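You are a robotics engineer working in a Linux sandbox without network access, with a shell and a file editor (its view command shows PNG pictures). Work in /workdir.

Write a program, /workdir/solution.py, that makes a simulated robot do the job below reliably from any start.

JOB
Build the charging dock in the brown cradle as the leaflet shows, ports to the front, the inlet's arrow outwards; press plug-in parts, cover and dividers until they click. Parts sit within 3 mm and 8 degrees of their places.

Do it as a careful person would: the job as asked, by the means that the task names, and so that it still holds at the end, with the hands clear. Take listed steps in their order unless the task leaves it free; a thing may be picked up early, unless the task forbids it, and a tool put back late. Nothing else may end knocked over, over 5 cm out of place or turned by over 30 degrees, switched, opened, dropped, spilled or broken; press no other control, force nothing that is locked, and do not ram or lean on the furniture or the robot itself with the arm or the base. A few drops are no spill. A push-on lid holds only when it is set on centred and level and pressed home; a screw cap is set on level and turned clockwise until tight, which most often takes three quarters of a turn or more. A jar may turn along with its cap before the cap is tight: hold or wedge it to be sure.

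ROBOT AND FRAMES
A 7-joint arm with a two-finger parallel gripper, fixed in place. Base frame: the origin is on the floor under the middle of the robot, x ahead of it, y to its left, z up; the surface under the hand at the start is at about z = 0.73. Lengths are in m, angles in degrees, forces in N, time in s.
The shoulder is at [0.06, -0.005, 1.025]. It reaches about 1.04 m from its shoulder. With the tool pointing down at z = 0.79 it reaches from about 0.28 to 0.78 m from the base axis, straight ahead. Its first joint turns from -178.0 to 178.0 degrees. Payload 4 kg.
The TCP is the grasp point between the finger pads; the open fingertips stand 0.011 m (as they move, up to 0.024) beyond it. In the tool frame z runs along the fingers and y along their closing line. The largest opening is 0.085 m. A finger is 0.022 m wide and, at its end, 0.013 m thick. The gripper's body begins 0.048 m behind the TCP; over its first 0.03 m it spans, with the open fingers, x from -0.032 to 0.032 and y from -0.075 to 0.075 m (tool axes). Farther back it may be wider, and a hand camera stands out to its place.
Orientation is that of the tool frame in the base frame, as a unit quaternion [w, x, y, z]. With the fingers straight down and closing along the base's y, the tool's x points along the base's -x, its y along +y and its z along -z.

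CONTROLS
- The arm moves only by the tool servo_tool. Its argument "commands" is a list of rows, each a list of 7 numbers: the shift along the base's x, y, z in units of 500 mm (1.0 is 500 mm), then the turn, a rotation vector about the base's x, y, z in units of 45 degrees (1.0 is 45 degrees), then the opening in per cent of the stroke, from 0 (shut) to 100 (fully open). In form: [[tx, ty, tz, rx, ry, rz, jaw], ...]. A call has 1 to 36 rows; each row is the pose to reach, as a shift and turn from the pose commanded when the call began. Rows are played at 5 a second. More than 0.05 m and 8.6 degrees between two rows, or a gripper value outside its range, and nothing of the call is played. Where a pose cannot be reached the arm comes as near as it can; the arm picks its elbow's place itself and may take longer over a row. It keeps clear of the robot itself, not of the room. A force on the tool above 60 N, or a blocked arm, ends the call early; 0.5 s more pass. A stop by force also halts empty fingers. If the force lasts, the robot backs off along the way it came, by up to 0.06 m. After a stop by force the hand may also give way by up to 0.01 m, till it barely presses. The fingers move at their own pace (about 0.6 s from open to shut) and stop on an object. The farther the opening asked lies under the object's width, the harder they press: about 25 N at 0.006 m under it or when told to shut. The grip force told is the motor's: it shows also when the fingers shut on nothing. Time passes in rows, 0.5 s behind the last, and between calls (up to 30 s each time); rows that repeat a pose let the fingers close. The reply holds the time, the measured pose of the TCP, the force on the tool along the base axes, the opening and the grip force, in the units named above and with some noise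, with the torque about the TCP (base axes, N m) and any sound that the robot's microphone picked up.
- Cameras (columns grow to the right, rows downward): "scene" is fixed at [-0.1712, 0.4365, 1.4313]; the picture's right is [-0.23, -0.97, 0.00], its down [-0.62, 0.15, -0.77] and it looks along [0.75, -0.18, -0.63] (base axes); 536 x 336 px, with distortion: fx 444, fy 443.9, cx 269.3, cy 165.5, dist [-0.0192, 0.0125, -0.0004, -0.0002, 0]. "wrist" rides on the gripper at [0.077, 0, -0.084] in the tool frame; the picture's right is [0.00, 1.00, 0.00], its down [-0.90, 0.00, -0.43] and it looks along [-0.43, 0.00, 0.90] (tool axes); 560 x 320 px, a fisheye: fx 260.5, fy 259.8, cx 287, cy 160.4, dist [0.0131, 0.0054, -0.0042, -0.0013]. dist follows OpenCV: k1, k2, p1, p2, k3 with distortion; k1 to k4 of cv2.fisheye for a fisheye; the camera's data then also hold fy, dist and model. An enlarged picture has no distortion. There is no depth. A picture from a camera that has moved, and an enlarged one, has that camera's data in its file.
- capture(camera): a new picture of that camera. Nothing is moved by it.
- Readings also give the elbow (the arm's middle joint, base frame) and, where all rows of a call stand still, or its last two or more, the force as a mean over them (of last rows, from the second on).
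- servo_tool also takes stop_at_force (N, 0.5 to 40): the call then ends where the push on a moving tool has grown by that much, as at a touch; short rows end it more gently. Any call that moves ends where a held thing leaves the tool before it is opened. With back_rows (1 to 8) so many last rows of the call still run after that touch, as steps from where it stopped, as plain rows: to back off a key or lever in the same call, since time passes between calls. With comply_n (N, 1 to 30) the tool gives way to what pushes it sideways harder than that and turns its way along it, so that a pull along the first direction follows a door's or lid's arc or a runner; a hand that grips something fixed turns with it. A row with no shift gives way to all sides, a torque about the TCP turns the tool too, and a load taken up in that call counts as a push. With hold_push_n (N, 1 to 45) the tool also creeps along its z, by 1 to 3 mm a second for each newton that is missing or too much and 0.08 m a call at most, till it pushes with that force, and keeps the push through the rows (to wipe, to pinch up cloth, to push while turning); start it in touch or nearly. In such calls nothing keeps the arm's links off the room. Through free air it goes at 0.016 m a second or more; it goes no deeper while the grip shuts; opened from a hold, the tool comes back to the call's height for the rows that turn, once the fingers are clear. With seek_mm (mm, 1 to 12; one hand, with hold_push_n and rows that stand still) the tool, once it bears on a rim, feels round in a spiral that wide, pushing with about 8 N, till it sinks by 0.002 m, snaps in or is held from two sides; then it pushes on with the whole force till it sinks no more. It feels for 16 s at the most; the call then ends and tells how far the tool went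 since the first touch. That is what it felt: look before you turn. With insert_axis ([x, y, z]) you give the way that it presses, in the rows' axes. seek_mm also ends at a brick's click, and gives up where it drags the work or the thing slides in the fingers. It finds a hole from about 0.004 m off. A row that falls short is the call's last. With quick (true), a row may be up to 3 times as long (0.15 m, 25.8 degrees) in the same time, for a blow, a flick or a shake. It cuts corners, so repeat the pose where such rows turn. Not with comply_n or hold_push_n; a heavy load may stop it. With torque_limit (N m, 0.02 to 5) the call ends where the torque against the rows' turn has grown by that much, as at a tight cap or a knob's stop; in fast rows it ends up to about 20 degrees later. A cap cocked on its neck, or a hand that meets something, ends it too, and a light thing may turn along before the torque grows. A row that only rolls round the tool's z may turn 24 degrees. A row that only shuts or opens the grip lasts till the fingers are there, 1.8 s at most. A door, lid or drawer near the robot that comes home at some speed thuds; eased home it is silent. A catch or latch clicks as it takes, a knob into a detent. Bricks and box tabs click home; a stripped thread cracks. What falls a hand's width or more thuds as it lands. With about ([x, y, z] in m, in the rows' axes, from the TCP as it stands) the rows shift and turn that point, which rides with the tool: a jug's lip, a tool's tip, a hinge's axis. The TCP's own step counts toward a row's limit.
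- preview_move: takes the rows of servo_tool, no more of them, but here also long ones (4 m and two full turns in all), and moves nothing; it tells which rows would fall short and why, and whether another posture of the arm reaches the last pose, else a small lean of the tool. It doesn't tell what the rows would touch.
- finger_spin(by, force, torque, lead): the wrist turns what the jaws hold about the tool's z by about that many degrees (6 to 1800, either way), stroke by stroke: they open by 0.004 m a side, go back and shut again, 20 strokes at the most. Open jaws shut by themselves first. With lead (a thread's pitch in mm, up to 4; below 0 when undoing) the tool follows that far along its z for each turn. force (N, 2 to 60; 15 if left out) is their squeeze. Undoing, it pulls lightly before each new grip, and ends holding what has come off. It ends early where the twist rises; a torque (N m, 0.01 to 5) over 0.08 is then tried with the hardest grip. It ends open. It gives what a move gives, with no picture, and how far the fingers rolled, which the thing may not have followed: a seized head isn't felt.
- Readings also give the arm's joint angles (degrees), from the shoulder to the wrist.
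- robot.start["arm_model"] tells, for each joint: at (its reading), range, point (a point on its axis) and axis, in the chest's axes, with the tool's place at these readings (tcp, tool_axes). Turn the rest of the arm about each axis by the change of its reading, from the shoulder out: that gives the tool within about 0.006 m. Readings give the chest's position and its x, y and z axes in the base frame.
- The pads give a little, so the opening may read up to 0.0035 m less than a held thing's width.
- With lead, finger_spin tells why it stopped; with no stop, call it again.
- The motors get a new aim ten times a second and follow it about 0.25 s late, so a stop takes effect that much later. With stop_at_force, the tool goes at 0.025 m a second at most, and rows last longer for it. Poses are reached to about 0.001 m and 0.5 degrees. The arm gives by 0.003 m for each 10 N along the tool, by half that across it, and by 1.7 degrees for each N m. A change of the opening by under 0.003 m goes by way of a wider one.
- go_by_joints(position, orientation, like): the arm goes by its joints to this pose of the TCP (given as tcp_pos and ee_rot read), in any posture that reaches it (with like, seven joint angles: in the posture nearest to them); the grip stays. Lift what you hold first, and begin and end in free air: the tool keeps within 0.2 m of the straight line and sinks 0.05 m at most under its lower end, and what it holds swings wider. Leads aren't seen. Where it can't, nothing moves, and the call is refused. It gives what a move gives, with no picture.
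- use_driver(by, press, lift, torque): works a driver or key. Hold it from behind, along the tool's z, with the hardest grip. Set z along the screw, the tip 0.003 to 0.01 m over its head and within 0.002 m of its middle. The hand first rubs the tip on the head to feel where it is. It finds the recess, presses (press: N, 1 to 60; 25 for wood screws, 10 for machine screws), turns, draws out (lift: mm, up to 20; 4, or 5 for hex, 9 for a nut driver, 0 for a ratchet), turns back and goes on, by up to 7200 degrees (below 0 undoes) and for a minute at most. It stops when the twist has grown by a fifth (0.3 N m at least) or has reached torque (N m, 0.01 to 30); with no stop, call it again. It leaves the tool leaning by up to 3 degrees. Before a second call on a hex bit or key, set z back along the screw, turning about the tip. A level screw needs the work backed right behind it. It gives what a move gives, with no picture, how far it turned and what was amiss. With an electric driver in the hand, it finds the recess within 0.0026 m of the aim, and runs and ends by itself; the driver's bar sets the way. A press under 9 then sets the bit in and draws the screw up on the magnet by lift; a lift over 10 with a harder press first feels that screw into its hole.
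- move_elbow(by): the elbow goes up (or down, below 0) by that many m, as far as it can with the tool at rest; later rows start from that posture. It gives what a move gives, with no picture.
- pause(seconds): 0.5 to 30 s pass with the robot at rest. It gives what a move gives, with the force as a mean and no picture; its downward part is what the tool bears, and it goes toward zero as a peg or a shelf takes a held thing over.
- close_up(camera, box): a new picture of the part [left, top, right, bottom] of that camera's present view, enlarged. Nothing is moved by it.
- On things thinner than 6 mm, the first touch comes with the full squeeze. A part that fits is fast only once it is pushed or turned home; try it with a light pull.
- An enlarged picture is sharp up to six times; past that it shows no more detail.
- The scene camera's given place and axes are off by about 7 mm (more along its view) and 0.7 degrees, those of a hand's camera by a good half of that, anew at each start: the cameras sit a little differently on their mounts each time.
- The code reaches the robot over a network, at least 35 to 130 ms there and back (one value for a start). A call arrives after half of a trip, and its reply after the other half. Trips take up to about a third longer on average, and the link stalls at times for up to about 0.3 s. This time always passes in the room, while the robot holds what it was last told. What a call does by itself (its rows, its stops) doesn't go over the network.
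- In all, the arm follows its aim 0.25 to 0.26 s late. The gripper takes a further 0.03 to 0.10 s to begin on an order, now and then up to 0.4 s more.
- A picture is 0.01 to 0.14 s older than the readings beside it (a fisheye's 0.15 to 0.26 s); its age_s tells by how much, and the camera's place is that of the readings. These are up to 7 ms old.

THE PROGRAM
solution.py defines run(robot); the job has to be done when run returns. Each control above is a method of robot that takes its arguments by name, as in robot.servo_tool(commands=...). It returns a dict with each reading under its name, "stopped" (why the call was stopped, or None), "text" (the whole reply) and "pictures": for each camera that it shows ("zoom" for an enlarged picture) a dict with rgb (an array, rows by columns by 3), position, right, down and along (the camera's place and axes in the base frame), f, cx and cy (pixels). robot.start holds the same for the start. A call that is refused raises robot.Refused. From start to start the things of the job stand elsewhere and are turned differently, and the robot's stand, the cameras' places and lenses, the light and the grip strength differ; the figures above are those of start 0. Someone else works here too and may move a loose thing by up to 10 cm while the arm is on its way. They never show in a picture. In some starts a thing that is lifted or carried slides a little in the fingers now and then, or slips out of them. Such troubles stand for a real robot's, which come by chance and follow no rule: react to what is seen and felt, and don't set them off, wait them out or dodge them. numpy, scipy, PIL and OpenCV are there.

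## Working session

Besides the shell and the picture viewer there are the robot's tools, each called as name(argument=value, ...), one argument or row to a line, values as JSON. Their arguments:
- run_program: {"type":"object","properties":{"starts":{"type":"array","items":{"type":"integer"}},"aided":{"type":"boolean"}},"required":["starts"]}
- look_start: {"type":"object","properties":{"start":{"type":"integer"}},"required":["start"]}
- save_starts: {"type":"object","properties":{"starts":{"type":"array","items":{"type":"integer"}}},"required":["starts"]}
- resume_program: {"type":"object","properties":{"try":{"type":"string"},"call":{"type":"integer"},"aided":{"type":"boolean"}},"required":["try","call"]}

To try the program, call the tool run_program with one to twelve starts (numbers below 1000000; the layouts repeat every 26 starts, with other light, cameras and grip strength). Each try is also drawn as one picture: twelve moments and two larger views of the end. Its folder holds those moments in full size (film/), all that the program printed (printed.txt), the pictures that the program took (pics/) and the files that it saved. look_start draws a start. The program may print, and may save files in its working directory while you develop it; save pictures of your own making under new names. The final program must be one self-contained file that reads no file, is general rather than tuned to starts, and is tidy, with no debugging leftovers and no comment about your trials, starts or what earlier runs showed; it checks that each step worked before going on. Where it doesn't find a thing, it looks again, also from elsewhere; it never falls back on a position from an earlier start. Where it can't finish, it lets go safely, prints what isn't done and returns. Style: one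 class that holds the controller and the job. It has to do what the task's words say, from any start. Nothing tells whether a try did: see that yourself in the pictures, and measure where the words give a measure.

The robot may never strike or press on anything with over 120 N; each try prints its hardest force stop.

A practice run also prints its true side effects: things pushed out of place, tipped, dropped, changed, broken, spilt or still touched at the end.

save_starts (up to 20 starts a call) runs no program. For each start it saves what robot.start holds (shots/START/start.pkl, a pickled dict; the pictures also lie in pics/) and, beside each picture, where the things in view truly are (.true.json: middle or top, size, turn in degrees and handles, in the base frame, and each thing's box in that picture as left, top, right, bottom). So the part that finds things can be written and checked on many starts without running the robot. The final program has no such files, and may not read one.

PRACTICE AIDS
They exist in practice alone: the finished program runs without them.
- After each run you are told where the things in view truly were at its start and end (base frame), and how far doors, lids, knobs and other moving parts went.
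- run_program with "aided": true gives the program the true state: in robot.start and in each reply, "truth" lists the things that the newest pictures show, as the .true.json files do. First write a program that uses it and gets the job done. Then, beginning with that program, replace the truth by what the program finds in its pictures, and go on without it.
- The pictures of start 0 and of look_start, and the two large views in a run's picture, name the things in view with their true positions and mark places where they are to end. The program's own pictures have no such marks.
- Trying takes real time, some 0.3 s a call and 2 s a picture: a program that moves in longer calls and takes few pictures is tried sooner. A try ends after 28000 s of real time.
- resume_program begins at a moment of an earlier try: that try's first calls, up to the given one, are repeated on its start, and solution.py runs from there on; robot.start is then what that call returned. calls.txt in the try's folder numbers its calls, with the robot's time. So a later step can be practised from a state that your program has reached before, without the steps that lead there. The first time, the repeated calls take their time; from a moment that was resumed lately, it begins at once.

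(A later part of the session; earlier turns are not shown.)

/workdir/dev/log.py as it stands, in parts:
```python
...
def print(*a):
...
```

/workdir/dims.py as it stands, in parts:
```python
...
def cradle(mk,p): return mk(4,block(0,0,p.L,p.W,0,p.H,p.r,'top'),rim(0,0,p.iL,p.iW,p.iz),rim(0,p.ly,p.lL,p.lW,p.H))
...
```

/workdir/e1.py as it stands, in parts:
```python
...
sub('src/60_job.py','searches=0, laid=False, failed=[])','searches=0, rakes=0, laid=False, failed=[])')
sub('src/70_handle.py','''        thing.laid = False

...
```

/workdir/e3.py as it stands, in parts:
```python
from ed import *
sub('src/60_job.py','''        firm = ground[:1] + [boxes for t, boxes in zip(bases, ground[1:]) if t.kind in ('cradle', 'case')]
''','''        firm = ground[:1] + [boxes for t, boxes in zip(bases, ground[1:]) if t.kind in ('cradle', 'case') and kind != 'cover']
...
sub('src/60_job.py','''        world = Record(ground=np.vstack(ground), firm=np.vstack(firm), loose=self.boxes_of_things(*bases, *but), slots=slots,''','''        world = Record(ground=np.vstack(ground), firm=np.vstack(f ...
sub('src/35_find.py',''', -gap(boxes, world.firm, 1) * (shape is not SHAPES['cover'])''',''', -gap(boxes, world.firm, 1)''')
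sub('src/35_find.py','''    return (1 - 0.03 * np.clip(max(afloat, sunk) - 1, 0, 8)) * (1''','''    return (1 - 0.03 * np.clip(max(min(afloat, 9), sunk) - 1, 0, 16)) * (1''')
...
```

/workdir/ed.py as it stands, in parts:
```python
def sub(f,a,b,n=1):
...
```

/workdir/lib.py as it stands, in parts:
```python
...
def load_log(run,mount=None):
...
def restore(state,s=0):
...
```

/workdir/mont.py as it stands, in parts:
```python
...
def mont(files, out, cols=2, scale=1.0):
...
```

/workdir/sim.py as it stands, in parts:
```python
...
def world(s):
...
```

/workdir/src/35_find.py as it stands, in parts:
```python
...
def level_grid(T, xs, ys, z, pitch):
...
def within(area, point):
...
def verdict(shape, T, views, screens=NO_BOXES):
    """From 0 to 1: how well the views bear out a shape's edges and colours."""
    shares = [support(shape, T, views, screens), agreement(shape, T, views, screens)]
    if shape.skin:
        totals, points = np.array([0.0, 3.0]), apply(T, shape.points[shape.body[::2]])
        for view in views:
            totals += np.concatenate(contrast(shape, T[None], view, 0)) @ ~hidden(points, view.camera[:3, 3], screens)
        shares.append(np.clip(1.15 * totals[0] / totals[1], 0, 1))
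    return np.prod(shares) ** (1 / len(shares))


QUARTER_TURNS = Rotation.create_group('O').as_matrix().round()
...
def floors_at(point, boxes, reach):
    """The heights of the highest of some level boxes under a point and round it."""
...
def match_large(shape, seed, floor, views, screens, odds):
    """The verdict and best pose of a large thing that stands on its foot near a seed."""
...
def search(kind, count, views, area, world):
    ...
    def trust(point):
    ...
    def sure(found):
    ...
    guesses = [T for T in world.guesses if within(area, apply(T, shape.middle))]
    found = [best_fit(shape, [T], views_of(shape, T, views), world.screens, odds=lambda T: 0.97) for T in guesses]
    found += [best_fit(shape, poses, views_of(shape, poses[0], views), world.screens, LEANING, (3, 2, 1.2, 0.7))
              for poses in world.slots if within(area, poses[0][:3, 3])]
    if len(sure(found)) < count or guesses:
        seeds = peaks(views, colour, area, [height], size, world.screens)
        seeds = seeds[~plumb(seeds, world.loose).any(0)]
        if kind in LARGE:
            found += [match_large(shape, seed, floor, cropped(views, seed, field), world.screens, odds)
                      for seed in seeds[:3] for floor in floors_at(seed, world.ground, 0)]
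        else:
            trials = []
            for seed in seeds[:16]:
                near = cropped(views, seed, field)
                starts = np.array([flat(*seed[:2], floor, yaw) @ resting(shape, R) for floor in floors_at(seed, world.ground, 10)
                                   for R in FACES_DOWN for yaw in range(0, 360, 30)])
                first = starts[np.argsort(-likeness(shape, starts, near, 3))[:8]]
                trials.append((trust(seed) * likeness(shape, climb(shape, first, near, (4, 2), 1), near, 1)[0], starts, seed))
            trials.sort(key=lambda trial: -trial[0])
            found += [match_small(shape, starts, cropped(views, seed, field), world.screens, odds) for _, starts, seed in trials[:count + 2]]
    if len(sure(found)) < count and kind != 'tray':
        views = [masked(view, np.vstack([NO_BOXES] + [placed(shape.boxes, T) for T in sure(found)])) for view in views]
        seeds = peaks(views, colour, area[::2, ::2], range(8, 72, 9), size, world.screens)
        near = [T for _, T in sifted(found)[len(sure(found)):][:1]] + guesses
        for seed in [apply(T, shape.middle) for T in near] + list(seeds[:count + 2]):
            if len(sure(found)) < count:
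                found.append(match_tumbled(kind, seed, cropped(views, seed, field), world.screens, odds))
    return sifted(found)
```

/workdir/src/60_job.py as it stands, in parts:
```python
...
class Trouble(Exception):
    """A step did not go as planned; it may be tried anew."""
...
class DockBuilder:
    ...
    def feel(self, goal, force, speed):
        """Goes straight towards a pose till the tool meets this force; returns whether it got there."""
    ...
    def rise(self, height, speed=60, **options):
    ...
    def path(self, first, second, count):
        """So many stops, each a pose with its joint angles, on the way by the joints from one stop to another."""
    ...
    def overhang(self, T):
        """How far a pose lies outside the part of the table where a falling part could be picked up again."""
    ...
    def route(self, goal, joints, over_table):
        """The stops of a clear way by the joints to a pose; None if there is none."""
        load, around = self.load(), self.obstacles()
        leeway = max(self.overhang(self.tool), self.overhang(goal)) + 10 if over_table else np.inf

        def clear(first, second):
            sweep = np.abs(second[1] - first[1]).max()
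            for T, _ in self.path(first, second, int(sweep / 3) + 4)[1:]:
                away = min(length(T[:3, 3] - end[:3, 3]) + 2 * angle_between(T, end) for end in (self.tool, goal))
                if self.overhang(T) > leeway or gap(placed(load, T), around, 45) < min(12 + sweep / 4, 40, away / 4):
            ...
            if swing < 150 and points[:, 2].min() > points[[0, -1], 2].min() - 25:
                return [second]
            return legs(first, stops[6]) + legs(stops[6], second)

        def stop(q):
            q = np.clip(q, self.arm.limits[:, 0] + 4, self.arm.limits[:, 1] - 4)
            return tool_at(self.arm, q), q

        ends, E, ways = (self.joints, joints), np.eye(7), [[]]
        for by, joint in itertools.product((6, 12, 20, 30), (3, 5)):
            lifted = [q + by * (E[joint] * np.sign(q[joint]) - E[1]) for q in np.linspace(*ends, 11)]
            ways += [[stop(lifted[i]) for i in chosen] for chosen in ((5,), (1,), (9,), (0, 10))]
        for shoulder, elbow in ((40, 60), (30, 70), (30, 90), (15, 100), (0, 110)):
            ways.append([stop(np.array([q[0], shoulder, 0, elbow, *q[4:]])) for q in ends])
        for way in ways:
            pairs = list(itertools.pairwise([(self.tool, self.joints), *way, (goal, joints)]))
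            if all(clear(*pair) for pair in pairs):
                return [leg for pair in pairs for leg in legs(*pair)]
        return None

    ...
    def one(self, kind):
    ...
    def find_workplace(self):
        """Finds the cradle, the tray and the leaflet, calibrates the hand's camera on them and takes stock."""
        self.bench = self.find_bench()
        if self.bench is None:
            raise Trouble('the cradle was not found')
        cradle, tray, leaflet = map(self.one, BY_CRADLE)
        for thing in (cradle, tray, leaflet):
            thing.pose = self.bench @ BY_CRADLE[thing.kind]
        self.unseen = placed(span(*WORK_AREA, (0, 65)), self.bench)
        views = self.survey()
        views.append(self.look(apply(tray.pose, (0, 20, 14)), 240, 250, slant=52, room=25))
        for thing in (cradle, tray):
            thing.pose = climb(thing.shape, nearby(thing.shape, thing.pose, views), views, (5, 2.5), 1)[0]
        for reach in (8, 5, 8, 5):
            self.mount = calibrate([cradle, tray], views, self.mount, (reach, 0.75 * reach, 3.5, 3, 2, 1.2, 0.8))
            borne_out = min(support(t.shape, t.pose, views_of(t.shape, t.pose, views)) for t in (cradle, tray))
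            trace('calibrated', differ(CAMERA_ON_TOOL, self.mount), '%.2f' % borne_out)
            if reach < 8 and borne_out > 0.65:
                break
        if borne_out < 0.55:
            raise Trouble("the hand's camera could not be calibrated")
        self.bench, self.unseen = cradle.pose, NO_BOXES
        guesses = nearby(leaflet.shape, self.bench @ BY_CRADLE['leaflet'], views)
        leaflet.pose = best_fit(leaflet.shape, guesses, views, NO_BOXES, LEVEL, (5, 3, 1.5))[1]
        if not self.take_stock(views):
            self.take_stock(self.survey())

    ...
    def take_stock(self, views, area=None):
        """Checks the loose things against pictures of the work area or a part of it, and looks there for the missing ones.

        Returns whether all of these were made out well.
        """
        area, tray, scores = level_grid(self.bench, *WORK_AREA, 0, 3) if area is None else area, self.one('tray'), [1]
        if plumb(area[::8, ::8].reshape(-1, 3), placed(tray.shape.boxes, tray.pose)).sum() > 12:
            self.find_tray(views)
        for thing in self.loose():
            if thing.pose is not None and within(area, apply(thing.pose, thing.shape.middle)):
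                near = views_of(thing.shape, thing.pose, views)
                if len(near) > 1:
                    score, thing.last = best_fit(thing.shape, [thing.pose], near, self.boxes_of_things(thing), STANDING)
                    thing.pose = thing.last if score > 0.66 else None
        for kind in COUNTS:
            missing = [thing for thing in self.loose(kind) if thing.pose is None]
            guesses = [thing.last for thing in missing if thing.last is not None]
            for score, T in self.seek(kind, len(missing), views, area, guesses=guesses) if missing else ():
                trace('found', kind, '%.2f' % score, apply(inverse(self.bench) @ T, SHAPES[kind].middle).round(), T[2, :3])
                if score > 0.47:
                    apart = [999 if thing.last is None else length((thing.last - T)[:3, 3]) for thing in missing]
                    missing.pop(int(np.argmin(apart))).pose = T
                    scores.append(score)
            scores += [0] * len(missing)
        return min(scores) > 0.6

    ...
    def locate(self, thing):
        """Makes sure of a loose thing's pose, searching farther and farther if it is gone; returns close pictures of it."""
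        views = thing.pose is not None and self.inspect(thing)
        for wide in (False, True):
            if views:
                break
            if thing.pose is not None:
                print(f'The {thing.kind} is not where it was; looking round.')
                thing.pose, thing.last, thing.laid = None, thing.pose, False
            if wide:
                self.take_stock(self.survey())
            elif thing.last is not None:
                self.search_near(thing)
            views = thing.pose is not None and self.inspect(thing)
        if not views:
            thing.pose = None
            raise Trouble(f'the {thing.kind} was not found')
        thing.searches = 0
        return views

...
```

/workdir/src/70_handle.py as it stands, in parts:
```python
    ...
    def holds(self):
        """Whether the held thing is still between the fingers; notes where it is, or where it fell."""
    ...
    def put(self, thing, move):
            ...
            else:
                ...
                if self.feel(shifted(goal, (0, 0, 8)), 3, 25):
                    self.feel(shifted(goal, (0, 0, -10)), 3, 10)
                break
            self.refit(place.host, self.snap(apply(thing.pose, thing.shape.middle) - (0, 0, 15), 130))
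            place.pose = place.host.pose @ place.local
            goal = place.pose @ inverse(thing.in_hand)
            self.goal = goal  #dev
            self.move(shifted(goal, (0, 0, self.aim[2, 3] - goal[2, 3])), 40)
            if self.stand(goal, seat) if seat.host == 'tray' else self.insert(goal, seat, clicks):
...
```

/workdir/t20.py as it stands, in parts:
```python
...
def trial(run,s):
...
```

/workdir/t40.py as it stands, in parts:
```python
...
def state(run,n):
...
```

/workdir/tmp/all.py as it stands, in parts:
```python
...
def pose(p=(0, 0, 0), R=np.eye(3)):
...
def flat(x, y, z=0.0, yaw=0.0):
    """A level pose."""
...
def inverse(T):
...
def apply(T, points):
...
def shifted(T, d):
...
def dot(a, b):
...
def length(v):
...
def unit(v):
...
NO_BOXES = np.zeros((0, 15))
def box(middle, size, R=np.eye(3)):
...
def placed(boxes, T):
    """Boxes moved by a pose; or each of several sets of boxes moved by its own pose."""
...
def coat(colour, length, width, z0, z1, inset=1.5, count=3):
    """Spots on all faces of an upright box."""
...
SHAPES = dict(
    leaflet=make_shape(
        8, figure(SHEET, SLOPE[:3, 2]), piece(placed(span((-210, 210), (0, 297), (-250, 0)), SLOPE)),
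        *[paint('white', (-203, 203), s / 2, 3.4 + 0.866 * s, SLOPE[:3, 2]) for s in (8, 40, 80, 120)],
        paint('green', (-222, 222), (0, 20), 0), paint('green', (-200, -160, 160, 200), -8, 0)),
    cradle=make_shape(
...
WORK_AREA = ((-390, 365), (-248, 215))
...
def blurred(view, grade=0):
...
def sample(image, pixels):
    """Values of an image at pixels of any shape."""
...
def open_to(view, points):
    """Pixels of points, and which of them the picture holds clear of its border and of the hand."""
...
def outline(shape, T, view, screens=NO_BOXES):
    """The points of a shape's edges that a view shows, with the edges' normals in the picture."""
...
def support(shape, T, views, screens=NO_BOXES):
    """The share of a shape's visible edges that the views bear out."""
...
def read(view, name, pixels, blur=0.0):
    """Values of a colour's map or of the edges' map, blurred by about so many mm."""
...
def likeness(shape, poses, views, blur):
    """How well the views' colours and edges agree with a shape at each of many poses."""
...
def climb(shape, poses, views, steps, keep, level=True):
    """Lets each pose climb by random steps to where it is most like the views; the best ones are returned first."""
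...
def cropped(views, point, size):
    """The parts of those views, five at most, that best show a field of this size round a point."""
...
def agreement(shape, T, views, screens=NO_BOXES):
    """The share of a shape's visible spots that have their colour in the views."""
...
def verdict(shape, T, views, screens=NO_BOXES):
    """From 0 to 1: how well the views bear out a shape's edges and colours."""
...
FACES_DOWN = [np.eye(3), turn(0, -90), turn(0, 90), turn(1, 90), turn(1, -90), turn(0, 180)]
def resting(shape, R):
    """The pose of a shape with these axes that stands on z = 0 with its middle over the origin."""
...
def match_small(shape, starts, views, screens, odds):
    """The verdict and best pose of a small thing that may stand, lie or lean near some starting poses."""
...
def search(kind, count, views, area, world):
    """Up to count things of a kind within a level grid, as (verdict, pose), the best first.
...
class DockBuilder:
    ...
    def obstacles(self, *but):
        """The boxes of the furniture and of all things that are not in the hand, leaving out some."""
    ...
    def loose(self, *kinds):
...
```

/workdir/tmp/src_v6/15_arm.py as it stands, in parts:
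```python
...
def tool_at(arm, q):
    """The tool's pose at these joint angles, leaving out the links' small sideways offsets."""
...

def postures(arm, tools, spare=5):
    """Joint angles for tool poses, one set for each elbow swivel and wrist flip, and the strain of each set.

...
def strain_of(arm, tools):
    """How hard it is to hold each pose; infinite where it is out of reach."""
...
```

View /workdir/tmp/a.png

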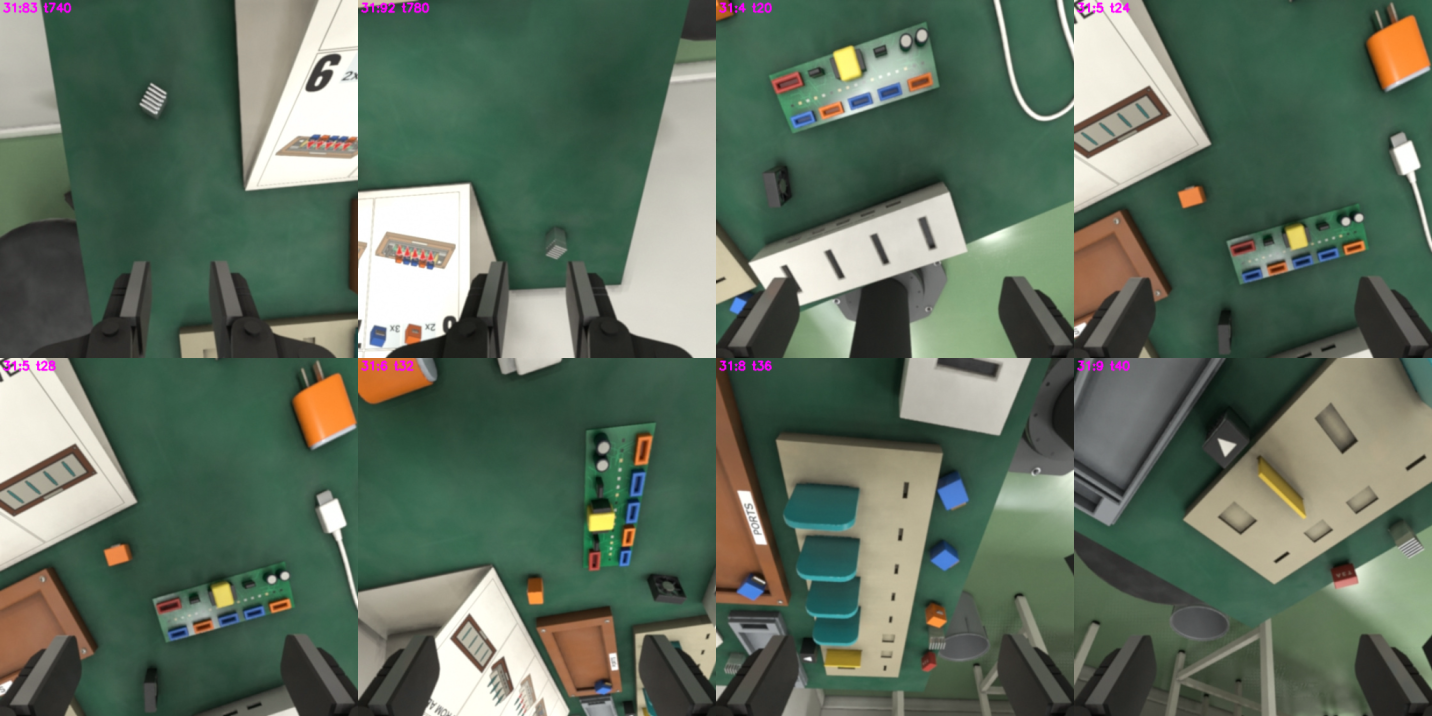

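```bash
cd /workdir; cat > t64.py <<'E'
from t40 import *
run='030_start31'
def dbg(n0,n1,ns,pts):
    b,l=state(run,ns); d=load_log(run,l['mount']); views=d.views[n0:n1]; Bi=inverse(b.bench); shape=SHAPES['sink']
    for t in b.loose('sink'): t.pose=None
    scr=b.obstacles()[1:]; ims=[]
    for p in pts:
        seed=apply(b.bench,(*p,27)); near=cropped(views,seed,30+1.7*26)
        starts = np.array([flat(*seed[:2], b.bench[2,3], yaw) @ resting(shape, R) for R in FACES_DOWN for yaw in range(0, 360, 30)])
        first = starts[np.argsort(-likeness(shape, starts, near, 3))[:8]]
        lk=likeness(shape, climb(shape, first, near, (4, 2), 1), near, 1)[0]
        s,T=match_small(shape,starts,near,scr,lambda T:1)
        print(p,len(near),'like %.2f'%lk,'%.2f'%s,apply(Bi@T,shape.middle).round(),T[2,:3],[('%.2f/%.2f'%(support(shape,T,[v],scr),agreement(shape,T,[v],scr))) for v in near])
        for v in (near+near+near)[:3]:
            im=cv2.resize(np.ascontiguousarray(v.rgb[:,:,::-1]),None,fx=3,fy=3,interpolation=cv2.INTER_CUBIC)
            for q in outline(shape,T,v).pixels: cv2.circle(im,tuple(int(round((c*3+1)*16)) for c in q),12,(0,255,255),-1,cv2.LINE_AA,4)
            ims.append(cv2.resize(im,(300,300)))
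    return ims
ims=dbg(82,94,93,[(-288,142),(363,-143)])+dbg(0,13,25,[(-165,-218),(-297,-8)])+dbg(13,25,25,[(-255,55),(-303,-5)])
mont(ims,'tmp/a.png',6,0.8)
E
python3 t64.py; cat t53.py
```

```text
(-288, 142) 3 like 0.90 0.58 [-286.  144.   13.] [-0.06 -0.02  1.  ] ['0.72/0.92', '0.40/0.00', '0.00/0.00']
(363, -143) 5 like 0.95 0.53 [ 376. -138.    9.] [-1.   -0.    0.03] ['0.29/0.60', '0.12/0.00', '0.00/0.00', '0.00/0.00', '0.34/0.90']
(-165, -218) 5 like 0.81 0.58 [-164. -218.   14.] [ 0.   -0.02  1.  ] ['0.63/0.90', '0.70/0.85', '0.69/0.56', '0.63/0.04', '0.36/0.06']
(-297, -8) 5 like 0.80 0.47 [-295.  -11.    6.] [-0.39  0.63  0.67] ['0.27/0.63', '0.22/0.51', '0.36/0.83', '0.28/0.73', '0.30/0.00']
(-255, 55) 3 like 0.99 0.70 [-254.   53.   17.] [0.51 0.1  0.85] ['0.50/0.86', '0.66/0.85', '0.39/0.00']
(-303, -5) 4 like 0.97 0.47 [-297.    6.   13.] [-0.08 -1.    0.04] ['0.38/0.76', '0.31/0.76', '0.22/0.42', '0.31/0.39']
# finder test on moments after drops: t53.py [case numbers]
from lib import *
CASES=[('024_start9',(99,100,101),'divider'),('024_start4',(74,75,76),'divider'),('024_start4',(97,98,99),'divider'),('024_start4',(118,119,120,121),'divider'),
 ('024_start4',(66,67),'divider'),('023_start11',(203,204,205),'divider'),('023_start13',(163,164,165),'divider'),('023_start13',(188,189,190),'divider'),
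 ('024_start16',(28,29),'case'),('024_start16',(31,32,33),'case'),('024_start10',(142,143),'cover'),('024_start10',(145,146,147),'cover'),('024_start10',(64,65),'cover'),('024_start4',(55,56),'cover'),
 ('024_start17',(74,75),'orange'),('024_start17',(69,70),'orange'),('024_start4',(33,34),'wall'),('024_start4',(38,39),'wall'),('024_start9',(59,60),'board'),('024_start16',(168,169),'fan'),
 ('024_start14',(79,80,81),'blue'),('024_start14',(56,57,58),'fuse'),('024_start15',(112,113,114),'cover'),('023_start4',(125,126,127),'orange')]
def setup(k):
    run,nums,kind=CASES[k]; d=load_log(run); views=[d.views[n] for n in nums]; l=views[-1].log; b=restore(l['state'],int(run.split('start')[1])); b.mirages={}
    ts=b.loose(kind); lost=[t for t in ts if t.pose is None]
    th=lost[0] if lost else min(ts,key=lambda t:length(apply(t.pose,t.shape.middle)-l['point']))
    th.pose=None; reach=130+th.shape.size.max()/2 if l['size']>300 else l['size']/3
    return b,th,views,level_grid(flat(*l['point'][:2],b.bench[2,3]),*[(-reach,reach)]*2,0,3 if l['size']>300 else 2)
if __name__=='__main__':
    ims=[]
    for k in map(int,sys.argv[1:]) if sys.argv[1:] else range(len(CASES)):
        b,th,views,area=setup(k); t0=time.time(); f=b.seek(th.kind,1,views,area,th,guesses=[flat(*area.reshape(-1,3).mean(0)[:2],b.bench[2,3]+12)] if th.kind in LARGE else ()); Bi=inverse(b.bench)
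        print(k,CASES[k][0][2:],th.kind,*['%.2f %s z-axis %s'%(s,apply(Bi@T,th.shape.middle).round(),(Bi@T)[:3,2]) for s,T in f],'%.1fs'%(time.time()-t0),flush=True)
        for v in views[:2] if len(views)<3 else views[1:3]:
            if f:
                c=cropped([v],apply(f[0][1],th.shape.middle),45+1.3*th.shape.size.max()); v=c[0] if c else v
            ims.append(cv2.resize(draw(v,[(th.shape,T) for s,T in f],'%d %.2f'%(k,f[0][0] if f else 0)),(256,256)))
    mont(ims,'tmp/a.png',6,1)
```

View /workdir/tmp/a.png

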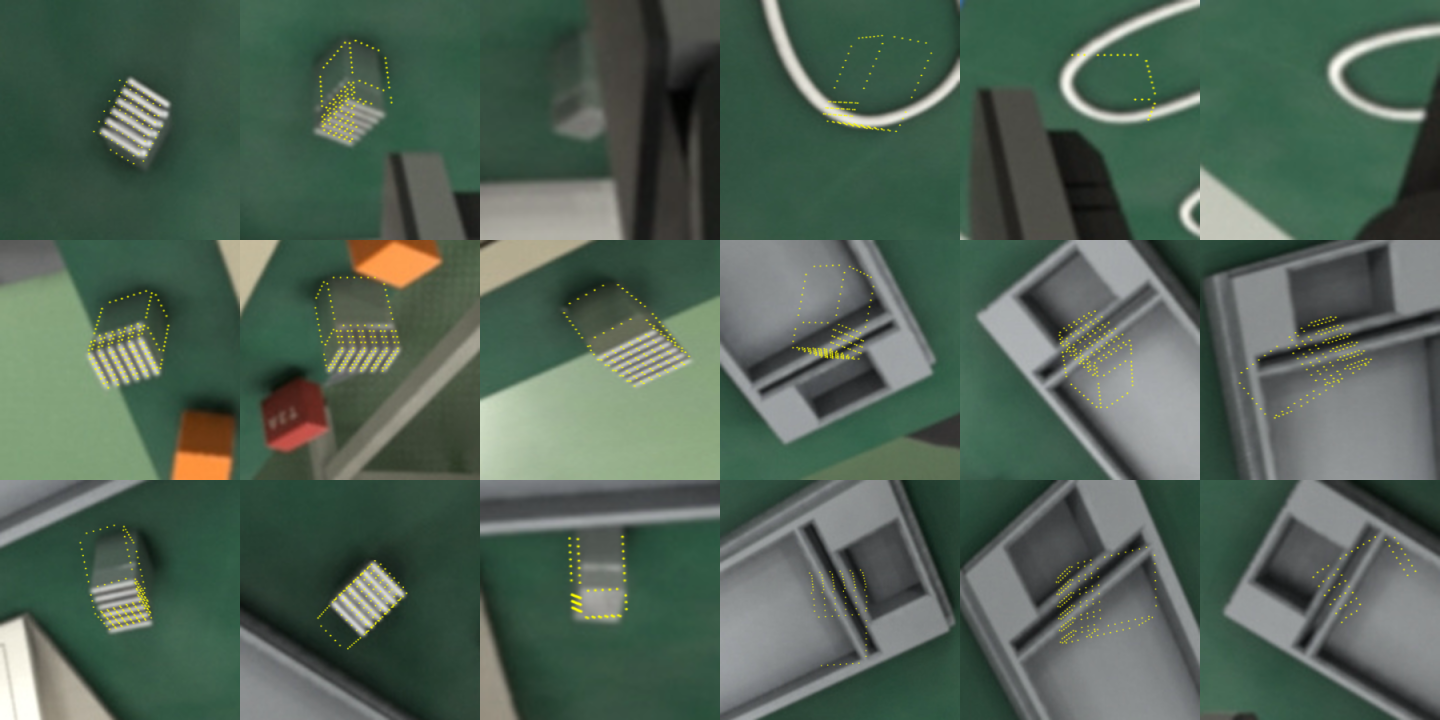

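```bash
cd /workdir; cat > t65.py <<'E'
from lib import *
sh=SHAPES['sink']; c=coat('x',18,14,0,26,2.5,3).spots; P=np.array([s[0] for s in c],float); N=np.array([s[1] for s in c],float)
for run in sorted(glob.glob('runs/024_*')+glob.glob('runs/030_*')):
    d=load_log(run[5:]); L=d.views.L; rows=[]; tab=[]
    idx=[i for i,l in enumerate(L) if abs(l['size']-86)<0.1 and any(k=='sink' and T is not None and not s and length(apply(T,sh.middle)-l['point'])<2 for k,T,s in l['things']) and l['held'] is None][:6]
    for i in idx:
        v=d.views[i]; T=[T for k,T,s in v.log['things'] if k=='sink' and T is not None and length(apply(T,sh.middle)-v.log['point'])<2][0]
        if verdict(sh,T,[v])<0.65: continue
        h,s,b=cv2.split(cv2.cvtColor(blurred(v),cv2.COLOR_RGB2HSV)); S=100*s+b/10
        pts=apply(T,P); px,seen=open_to(v,pts); seen&=dot(unit(v.camera[:3,3]-pts),N@T[:3,:3].T)>0.3; seen&=N[:,2]==0; seen&=P[:,2]<16
        rows+=list(zip(sample(S,px)[seen],sample(b,px)[seen])); g=(h>105)&(h<165)&(S>20); tab.append(np.median(S[g]) if g.any() else np.nan)
    if rows: r=np.array(rows); print(run[5:],len(r),'sat',np.percentile(r[:,0],(10,50,90)).round(),'bright',np.percentile(r[:,1],(10,50,90)).round(),'table',np.round(tab),flush=True)
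E
python3 t65.py
```

```text
024_start14 18 sat [29. 67. 76.] bright [ 55.  72. 101.] table [40. 41. 41. 41. 44.]
024_start15 6 sat [64. 67. 70.] bright [50. 58. 63.] table [41. 46.]
024_start16 24 sat [31. 41. 45.] bright [36. 53. 84.] table [44. 45. 45. 45. 48. 47.]
024_start17 18 sat [32. 39. 77.] bright [ 50.  61. 112.] table [44. 45. 47. 46. 45.]
024_start18 18 sat [26. 62. 73.] bright [45. 76. 97.] table [33. 38. 42. 46. 41.]
024_start19 6 sat [ 84.  98. 100.] bright [126. 142. 163.] table [48. 54.]
030_start20 24 sat [34. 54. 61.] bright [58. 65. 77.] table [43. 47. 44. 45. 47.]
030_start21 18 sat [28. 36. 54.] bright [ 44.  62. 119.] table [45. 48. 43. 43. 41.]
030_start22 12 sat [27. 31. 36.] bright [50. 55. 58.] table [44. 48. 44. 43. 47.]
030_start23 12 sat [30. 34. 42.] bright [49. 66. 74.] table [48. 43. 41. 44. 44.]
030_start24 12 sat [37. 41. 46.] bright [41. 53. 61.] table [44. 43. 44.]
030_start29 18 sat [33. 38. 44.] bright [40. 56. 65.] table [44. 42. 42. 43.]
030_start31 18 sat [30. 37. 75.] bright [ 55.  70. 140.] table [44. 42. 45.]
030_start53 29 sat [32. 42. 56.] bright [41. 54. 70.] table [45. 49. 46. 44. 45. 47.]
```

```bash
cd /workdir; cat > e4.py <<'E'
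from ed import *
sub('src/35_find.py','''            found += [match_large(shape, seed, floor, cropped(views, seed, field), world.screens, odds)
                      for seed in seeds[:3] for floor in floors_at(seed, world.ground, 0)]
''','''            for rank, seed in enumerate(seeds[:12]):
                if rank < 3 or not sure(found):
                    found += [match_large(shape, seed, floor, cropped(views, seed, field), world.screens, odds)
                              for floor in floors_at(seed, world.ground, 0)]
''')
sub('src/35_find.py','''                trials.append((trust(seed) * likeness(shape, climb(shape, first, near, (4, 2), 1), near, 1)[0], starts, seed))
            trials.sort(key=lambda trial: -trial[0])
            found += [match_small(shape, starts, cropped(views, seed, field), world.screens, odds) for _, starts, seed in trials[:count + 2]]
''','''                promise = trust(seed) * likeness(shape, climb(shape, first, near, (4, 2), 1), near, 1)[0] - 0.02 * len(trials)
                trials.append((promise, starts, seed))
            for rank, (_, starts, seed) in enumerate(sorted(trials, key=lambda trial: -trial[0])[:count + 5]):
                if rank < count + 2 or len(sure(found)) < count:
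                    found.append(match_small(shape, starts, cropped(views, seed, field), world.screens, odds))
''')
sub('src/35_find.py','''        shares.append(np.clip(1.15 * totals[0] / totals[1], 0, 1))
''','''        shares.append(np.clip(1.15 * totals[0] / totals[1], 0, 1))
    elif shape is SHAPES['sink']:
        shares.append(shares[0])
''')
sub('src/60_job.py','''        area, tray, scores = level_grid(self.bench, *WORK_AREA, 0, 3) if area is None else area, self.one('tray'), [1]
''','''        everywhere, tray, scores = area is None, self.one('tray'), [1]
        if everywhere:
            area, self.unseen = level_grid(self.bench, *WORK_AREA, 0, 3), NO_BOXES
''')
sub('src/60_job.py','''            if thing.pose is not None and within(area, apply(thing.pose, thing.shape.middle)):''','''            if thing.pose is not None and (everywhere or within(area, apply(thing.pose, thing.shape.middle))):''')
sub('src/60_job.py','''        self.bench, self.unseen = cradle.pose, NO_BOXES
''','''        self.bench = cradle.pose
''')
sub('src/60_job.py','''        if not views:
            thing.pose = None
            raise''','''        if not views:
            thing.pose, thing.last = None, thing.last if thing.pose is None else thing.pose
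            raise''')
sub('src/70_handle.py','''                    self.feel(shifted(goal, (0, 0, -10)), 3, 10)
                break
''','''                    self.feel(shifted(goal, (0, 0, -10)), 3, 10)
                if self.tool[2, 3] - goal[2, 3] > 13 and len(self.unseen) < 2 and self.holds():
                    self.unseen = np.vstack([self.unseen, placed(box(thing.shape.middle, thing.shape.size + 60), place.pose)])
                    self.rise(30, 25)
                    raise Trouble(f'something lies where the {thing.kind} was to be put')
                break
''')
E
python3 e4.py; python3 t63.py
```

```text
cover seeds [[21.0, -149.0], [-87.0, -146.0], [-36.0, 64.0], [225.0, -188.0], [-204.0, -143.0], [180.0, -182.0], [138.0, -179.0], [186.0, 64.0], [-390.0, 139.0], [45.0, -248.0]]
   cover 0.89 [ 180. -185.   18.] [ 0. -0.  1.] 4s
sink seeds [[-252.0, 58.0], [3.0, -41.0], [-165.0, -218.0], [-210.0, -53.0], [-126.0, -11.0], [-294.0, 22.0], [-213.0, 22.0], [351.0, -59.0], [-297.0, -8.0], [-87.0, -17.0]]
   sink 0.74 [-254.   57.   14.] [-0.02 -0.03  1.  ] 16s
   sink 0.66 [-164. -218.   14.] [-0.01  0.02  1.  ] 16s
cover seeds [[-390.0, 145.0], [-252.0, -146.0], [159.0, 64.0], [-75.0, -149.0], [135.0, -179.0], [-150.0, 61.0], [-390.0, -68.0], [15.0, -146.0], [330.0, -248.0], [177.0, -182.0]]
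   cover 0.88 [ 180. -185.   18.] [ 0. -0.  1.] 4s
sink seeds [[-165.0, -218.0], [-303.0, -5.0], [-255.0, 55.0], [363.0, -140.0], [-3.0, -41.0], [354.0, 37.0], [-153.0, -5.0], [324.0, -116.0], [330.0, -50.0], [-327.0, -8.0]]
   sink 0.77 [-164. -218.   14.] [ 0. -0.  1.] 14s
   sink 0.59 [-254.   56.   13.] [0. 0. 1.] 14s
sink seeds [[-288.0, 142.0], [-39.0, 25.0], [30.0, 25.0], [54.0, -26.0], [30.0, -26.0], [-3.0, -41.0], [-45.0, -26.0], [6.0, -29.0], [330.0, -83.0], [363.0, -143.0]]
   sink 0.57 [-286.  144.   13.] [-0.06 -0.02  1.  ] 11s
```

```bash
cd /workdir; cat > e5.py <<'E'
from ed import *
sub('src/60_job.py','''        everywhere, tray, scores = area is None, self.one('tray'), [1]
        if everywhere:
            area, self.unseen = level_grid(self.bench, *WORK_AREA, 0, 3), NO_BOXES
''','''        everywhere, tray, scores = area is None, self.one('tray'), [1]
        area, self.unseen = level_grid(self.bench, *WORK_AREA, 0, 3) if everywhere else area, NO_BOXES
''')
sub('src/70_handle.py','''                    self.rise(30, 25)
                    raise Trouble(f'something''','''                    self.rise(55, 40)
                    raise Trouble(f'something''')
E
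python3 e5.py; cat > t66.py <<'E'
from t40 import *
import re
def calls(run):
    out=[]
    for blk in re.split(r'(?m)^#(?=\d+ )',open(f'runs/{run}/texts.txt').read())[1:]:
        g=lambda k:(lambda m:m and np.array(eval(m.group(1))))(re.search(r'(?m)^ ?'+k+r': (.*)',blk))
        if g('tcp_pos') is not None: out.append(Record(n=int(blk.split()[0]),name=blk.split()[1],t=float(g('t')),p=g('tcp_pos')*1000,q=g('joint angles'),w=g('width')*1000,f=g('gripper_force'),rot=g('ee_rot'),head=blk.split('\n')[0]))
    return out
if __name__=='__main__':
  allr=[]
  for s in (20,21,22,23,24,29,53):
    run='030_start%d'%s; b,l=state(run,40); C=calls(run); rows=[]; cur=None
    for a,c in zip(C,C[1:]):
        if c.name=='go_by_joints' and a.f>10 and a.w>1.5:
            P=[T for T,_ in b.path((pose(a.p),a.q),(pose(c.p),c.q),12)]
            hs=[T[2,3]-730 for T in P]; oh=[b.overhang(T) for T in P]
            if cur is None: cur=[0,0,0,0,0]; rows.append(cur)
            cur[0]=max(cur[0],max(hs)); cur[1]=max(cur[1],max(oh)); cur[2]+=c.t-a.t; cur[3]+=1; cur[4]+=np.mean(hs)*(c.t-a.t)
        else: cur=None
    r=np.array(rows); allr+=rows; print(s,len(r),'height',np.sort(r[:,0]).round().astype(int),'overhang',np.sort(r[:,1])[-6:].round(),'time %.0f legs %d mean height %.0f'%(r[:,2].sum(),r[:,3].sum(),r[:,4].sum()/r[:,2].sum()))
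E
python3 t66.py; grep -h -B8 'has slipped' runs/02[3-4]*/trace.txt runs/030*/trace.txt | grep -E 'gripped|left the tool|thud|slipped' | cut -c1-100 | head -90
```

```text
20 25 height [ 78  80  97 103 122 124 125 128 132 132 148 154 156 156 156 156 157 161 161 162 162 194 207 324 714] overhang [0. 0. 5. 5. 7. 9.] time 142 legs 57 mean height 155
21 24 height [ 97 120 126 127 131 137 141 151 157 158 160 160 160 162 170 170 170 172 172 213 220 223 243 247] overhang [ 0.  0.  1.  7.  9. 11.] time 174 legs 64 mean height 144
22 31 height [ 76  79  87  90  97  97 118 122 128 131 132 134 141 142 149 151 151 156 156 158 160 163 164 164 166 182 187 206 244 354 356] overhang [ 0.  0.  0.  0.  8. 21.] time 198 legs 72 mean height 145
23 22 height [ 79  92  97  99 130 131 132 137 152 152 154 157 158 159 160 164 165 166 167 188 206 418] overhang [ 0.  0.  0.  0.  7. 13.] time 139 legs 46 mean height 136
24 34 height [ 89  95  98 108 109 109 109 109 109 109 109 109 109 110 110 110 110 110 112 113 114 115 121 121 125 133 157 161 163 193 211 220 239 299] overhang [  0.   0.   0.   2.   5. 170.] time 152 legs 57 mean height 135
29 28 height [ 77  78  90  91  97  99 111 114 120 120 130 132 142 143 143 150 152 154 154 155 156 157 181 198 204 205 207 208] overhang [ 0.  1.  2.  8.  9. 15.] time 161 legs 60 mean height 124
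53 13 height [ 80  98 126 128 130 131 150 154 155 158 158 161 171] overhang [ 0.  0.  0.  0.  9. 20.] time 92 legs 32 mean height 130
 532 gripped inlet width 24.2 for 24.0 off (0.3 -0.2 -1.3 | 0.0 0.1 0.1)
 535   #291 go_by at False F 1 w 0.2 the held thing left the tool; the commanded pose is now the mea
 538 !! Trouble: the arm was stopped on its way: the held thing left the tool; the commanded pose is
 539 !! The inlet has slipped out.
1792 gripped blue width 17.8 for 18.4 off (-0.3 0.6 -0.7 | -0.0 -0.0 0.3)
1795   #876 go_by at False F 0 w 0.2 the held thing left the tool; the commanded pose is now the mea
1797 !! Trouble: the arm was stopped on its way: the held thing left the tool; the commanded pose is
1798 !! The blue has slipped out.
2024 gripped blue width 14.0 for 14.0 off (0.1 0.7 -0.7 | -0.4 0.0 0.1)
2030   #1001 go_by at False F 2 w 0.0 the held thing left the tool; the commanded pose is now the me
2035 !! Trouble: the arm was stopped on its way: the held thing left the tool; the commanded pose is
2036 !! The blue has slipped out.
2085 gripped blue width 18.0 for 18.0 off (-1.2 -0.2 -0.6 | -0.1 -0.1 0.0)
2102   #1034 go_by at False F 0 w 0.1 the held thing left the tool; the commanded pose is now the me
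2105 !! Trouble: the arm was stopped on its way: the held thing left the tool; the commanded pose is
2106 !! The blue has slipped out.
2296 gripped blue width 14.0 for 14.0 off (-0.6 -0.2 -0.5 | -0.0 0.2 0.3)
2301   #1130 go_by at False F 1 w 0.2 the held thing left the tool; the commanded pose is now the me
2308 !! Trouble: the arm was stopped on its way: the held thing left the tool; the commanded pose is
2309 !! The blue has slipped out.
1825 gripped divider width 4.7 for 5.0 off (-0.5 0.4 0.6 | -0.1 0.2 -0.1)
1828   #969 go_by at False F 1 w 0.0 the held thing left the tool; the commanded pose is now the mea
1830 !! Trouble: the arm was stopped on its way: the held thing left the tool; the commanded pose is
1831 !! The divider has slipped out.
 262 gripped board width 20.1 for 20.5 off (0.2 0.4 -0.6 | -0.0 0.1 -0.0)
 274   #147 go_by at False F 1 w 0.1 the held thing left the tool; the commanded pose is now the mea
 277 !! Trouble: the arm was stopped on its way: the held thing left the tool; the commanded pose is
 278 !! The board has slipped out.
1554 gripped divider width 5.2 for 5.0 off (0.2 0.4 -0.2 | 0.2 -0.0 0.2)
1558   #807 go_by at False F 1 w 0.1 the held thing left the tool; the commanded pose is now the mea
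1560 !! Trouble: the arm was stopped on its way: the held thing left the tool; the commanded pose is
1561 !! The divider has slipped out.
1705 gripped divider width 4.7 for 5.0 off (0.7 0.5 -0.8 | 0.0 -0.2 -0.3)
1708   #891 go_by at False F 1 w 0.2 the held thing left the tool; the commanded pose is now the mea
1711 !! Trouble: the arm was stopped on its way: the held thing left the tool; the commanded pose is
1712 !! The divider has slipped out.
 863 gripped inlet width 23.8 for 24.0 off (0.5 0.6 -0.9 | -0.0 0.5 0.0)
 868   #380 go_by at False F 1 w 0.1 the held thing left the tool; the commanded pose is now the mea
 870 !! Trouble: the arm was stopped on its way: the held thing left the tool; the commanded pose is
 871 !! The inlet has slipped out.
1270 gripped orange width 13.7 for 14.0 off (-0.1 -0.5 -0.3 | 0.2 -0.2 0.0)
1276   #595 go_by at False F 0 w 0.2 the held thing left the tool; the commanded pose is now the mea
1280 !! Trouble: the arm was stopped on its way: the held thing left the tool; the commanded pose is
1281 !! The orange has slipped out.
 657 gripped fuse width 11.5 for 11.0 off (-0.5 0.4 -0.3 | -0.0 -0.1 0.2)
 662   #346 go_by at False F 2 w 0.1 the held thing left the tool; the commanded pose is now the mea
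 672 !! Trouble: the arm was stopped on its way: the held thing left the tool; the commanded pose is
 673 !! The fuse has slipped out.
 474 gripped case width 53.1 for 53.4 off (-0.3 0.2 -0.0 | -0.2 -0.3 -0.2)
 474   #226 servo stop12 at False F 2 w 0.0 the held thing left the tool; the commanded pose is now 
 476 !! The case has slipped out.
 248 gripped case width 53.3 for 53.4 off (-0.5 -0.4 -0.4 | -0.1 0.1 0.3)
 259 !! The case has slipped out.
 396 gripped wall width 2.3 for 3.0 off (-0.6 -0.1 0.2 | -0.1 -0.0 -0.2)
 406 !! The wall has slipped out.
 465 gripped wall width 45.5 for 46.0 off (-0.2 -0.8 -0.6 | -0.1 0.2 0.3)
 498   #264 servo stop3 at [ 0.8 -0.9  7.1] F 1 w 0.1 the held thing left the tool; the commanded po
 500 !! The wall has slipped out.
 638 gripped wall width 2.5 for 3.0 off (0.4 -0.2 0.6 | -0.2 -0.1 -0.1)
 648 !! The wall has slipped out.
 743 gripped cover width 57.9 for 58.0 off (0.0 0.5 0.1 | 0.3 -0.1 -0.3)
 755 !! The cover has slipped out.
1690 gripped cover width 57.8 for 58.0 off (-0.3 0.2 -0.1 | 0.3 -0.1 -0.0)
1701 !! The cover has slipped out.
 542 gripped fuse width 22.0 for 22.0 off (-0.8 -0.2 -0.5 | -0.2 0.1 -0.0)
 548   #291 go_by at False F 1 w 0.0 the held thing left the tool; the commanded pose is now the mea
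 550 !! Trouble: the arm was stopped on its way: the held thing left the tool; the commanded pose is
 551 !! The fuse has slipped out.
 808 gripped blue width 14.0 for 14.0 off (0.3 0.2 0.0 | -0.1 -0.1 0.1)
 815   #421 go_by at False F 1 w 0.1 the held thing left the tool; the commanded pose is now the mea
 817 !! Trouble: the arm was stopped on its way: the held thing left the tool; the commanded pose is
 818 !! The blue has slipped out.
1176 gripped blue width 14.2 for 14.0 off (0.8 0.5 0.2 | -0.2 0.0 0.0)
1179   #586 go_by at False F 1 w 0.0 the held thing left the tool; the commanded pose is now the mea
1185 !! Trouble: the arm was stopped on its way: the held thing left the tool; the commanded pose is
1186 !! The blue has slipped out.
1514 gripped blue width 14.1 for 14.0 off (-0.2 1.0 -0.1 | 0.1 -0.1 -0.1)
1520   #728 go_by at False F 1 w 0.0 the held thing left the tool; the commanded pose is now the mea
1522 !! Trouble: the arm was stopped on its way: the held thing left the tool; the commanded pose is
1523 !! The blue has slipped out.
1259 gripped cover width 58.0 for 58.0 off (-0.3 0.6 0.4 | -0.1 0.0 -0.2)
1261   #645 servo at False F 1 w 0.0 the held thing left the tool; the commanded pose is now the mea
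1268 !! The cover has slipped out.
 251 gripped case width 53.2 for 53.4 off (-0.1 0.4 -0.7 | 0.3 -0.0 0.0)
 258   #119 go_by at False F 1 w 0.1 the held thing left the tool; the commanded pose is now the mea
 262 !! Trouble: the arm was stopped on its way: the held thing left the tool; the commanded pose is
 263 !! The case has slipped out.
1368 gripped fan width 10.2 for 10.0 off (0.0 -0.2 0.0 | 0.1 0.3 0.0)
1374   #625 go_by at False F 1 w 0.3 the held thing left the tool; the commanded pose is now the mea
1377 !! Trouble: the arm was stopped on its way: the held thing left the tool; the commanded pose is
```

```bash
cd /workdir; cat > e6.py <<'E'
from ed import *
sub('src/15_arm.py','''def postures(arm''','''def steered(arm, q, point):
    """Joint angles near these, changed at the shoulder and the elbow so that the TCP comes to a point."""
    main = np.eye(7)[[0, 1, 3]]
    for _ in range(6):
        at, *nudged = (tool_at(arm, q + step)[:3, 3] for step in (0, *main))
        q = q + np.clip(np.linalg.lstsq(np.transpose(nudged - at), point - at, rcond=None)[0], -15, 15) @ main
    return q


def postures(arm''')
sub('src/60_job.py','''        """The stops of a clear way by the joints to a pose; None if there is none."""''','''        """The stops of a clear way by the joints to a pose, a low one with a thing in the hand; None if there is none."""''')
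sub('src/60_job.py','''        ends, E, ways = (self.joints, joints), np.eye(7), [[]]
''','''        def pairs_of(way):
            return list(itertools.pairwise([(self.tool, self.joints), *way, (goal, joints)]))

        def height_of(way):
            return max(T[2, 3] for pair in pairs_of(way) for T, _ in self.path(*pair, 5)) + 10 * len(way)

        ends, E, ways = (self.joints, joints), np.eye(7), [[]]
''')
sub('src/60_job.py','''        for way in ways:
            pairs = list(itertools.pairwise([(self.tool, self.joints), *way, (goal, joints)]))
            if all(clear(*pair) for pair in pairs):
                return [leg for pair in pairs for leg in legs(*pair)]
''','''        for lift, count in itertools.product((10, 30, 55, 85, 120), (3, 4, 6)) if self.held else ():
            points = np.linspace(self.tool[:3, 3], goal[:3, 3], count) + (0, 0, lift)
            way = [stop(steered(self.arm, q, point)) for q, point in zip(np.linspace(*ends, count), points)]
            if all(q[3] > 12 for _, q in way) and np.isfinite(strain_of(self.arm, [T for T, _ in way])).all():
                ways += [way[1:-1], way]
        for pairs in map(pairs_of, sorted(ways, key=height_of) if self.held else ways):
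            if all(clear(*pair) for pair in pairs):
                return [leg for pair in pairs for leg in legs(*pair)]
''')
E
python3 e6.py; cat > t67.py <<'E'
from t66 import *
def P(c): w,x,y,z=c.rot; return pose(c.p,Rotation.from_quat([x,y,z,w]).as_matrix())
for s in (20,21,22,23,24,29):
    run='030_start%d'%s; C=calls(run); L=load_log(run).views.L; segs=[]; cur=None
    for a,c in zip(C,C[1:]):
        if c.name=='go_by_joints' and a.f>10 and a.w>1.5:
            if cur is None: cur=[a]; segs.append(cur)
            cur.append(c)
        else: cur=None
    out=[]; t0=time.time()
    for seg in segs:
        l=[l for l in L if l['held'] and 0<=l['t']-seg[-1].t<4]
        if not l: continue
        b=restore(l[0]['state']); b.joints=seg[0].q; b.tool=b.aim=P(seg[0])
        top=lambda st: max(T[2,3]-730 for p in itertools.pairwise(st) for T,_ in b.path(*p,8))
        legs=b.route(P(seg[-1]),seg[-1].q,True)
        out.append('%.0f/%d>%s'%(top([(P(c),c.q) for c in seg]),len(seg)-1,legs and '%.0f/%d'%(top([(b.tool,b.joints)]+legs),len(legs))))
    print(s,'%.1fs'%((time.time()-t0)/len(out)),*out,flush=True)
E
python3 t67.py
```

```text
20 0.8s 156/3>155/3 78/1>78/1 125/2>96/2 132/2>126/2 97/1>97/1 128/2>100/2 124/2>102/3 157/2>127/3 148/2>120/3 132/3>133/3 162/3>150/3 161/2>129/3 156/4>85/3 161/2>128/3 324/4>136/7 162/3>126/5 122/3>113/3 154/2>137/2 156/2>139/2 156/2>140/2 207/3>185/3
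21 0.7s 120/2>120/2 243/4>140/7 247/4>136/5 223/3>205/3 170/3>145/3 131/2>105/2 97/1>97/1 127/2>101/2 172/3>158/2 157/2>124/3 126/2>120/2 137/3>131/3 162/2>150/3 170/3>156/4 151/4>149/4 172/3>154/4 170/3>126/5 160/3>117/5 160/2>140/2 160/2>139/2 158/2>140/1 213/3>197/4
22 0.9s 141/2>141/2 79/1>79/1 90/1>90/1 160/2>130/5 97/1>97/1 97/1>97/1 132/2>103/3 163/2>127/3 187/2>138/3 128/2>120/2 151/3>151/3 356/4>131/5 166/3>154/4 134/3>134/3 354/4>132/5 164/3>154/4 244/5>144/6 164/3>163/3 122/2>84/3 131/3>131/3 142/2>136/2 158/2>138/2 156/2>138/2 156/2>139/2 206/3>202/2
23 1.1s 79/1>79/1 159/3>142/3 130/2>108/2 99/1>99/1 97/1>97/1 131/2>130/2 152/2>122/5 132/2>124/2 167/3>126/3 166/3>151/3 152/3>146/3 165/2>128/3 418/1>418/1 164/3>154/4 160/2>123/3 154/3>140/4 158/2>143/2 157/2>139/2 188/2>187/2 206/3>202/2
24 0.5s 115/2>88/2 89/1>89/1 125/2>119/2 98/1>98/1 95/1>95/1 121/2>122/2 133/2>107/3 193/3>193/3 121/2>99/3 157/4>86/3 161/2>129/2 211/2>151/3 239/4>106/3 163/3>129/5 109/1>109/1 110/1>110/1 110/1>110/1 110/1>110/1 109/1>109/1 109/1>109/1 110/1>110/1 109/1>109/1 109/1>109/1 109/1>109/1 109/1>109/1 109/1>109/1 108/1>108/1 109/1>109/1 114/1>114/1 113/1>113/1
29 0.8s 114/2>105/2 77/1>77/1 90/1>90/1 132/2>108/3 208/4>106/3 97/1>97/1 120/2>100/2 143/2>118/2 142/2>142/2 120/2>120/2 91/2>87/3 152/2>129/2 198/2>151/3 143/4>85/3 156/2>128/3 130/2>86/3 157/2>129/3 207/4>107/5 155/2>128/3 150/3>113/5 154/2>142/2 154/2>139/2 204/3>198/2 205/3>183/3
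```

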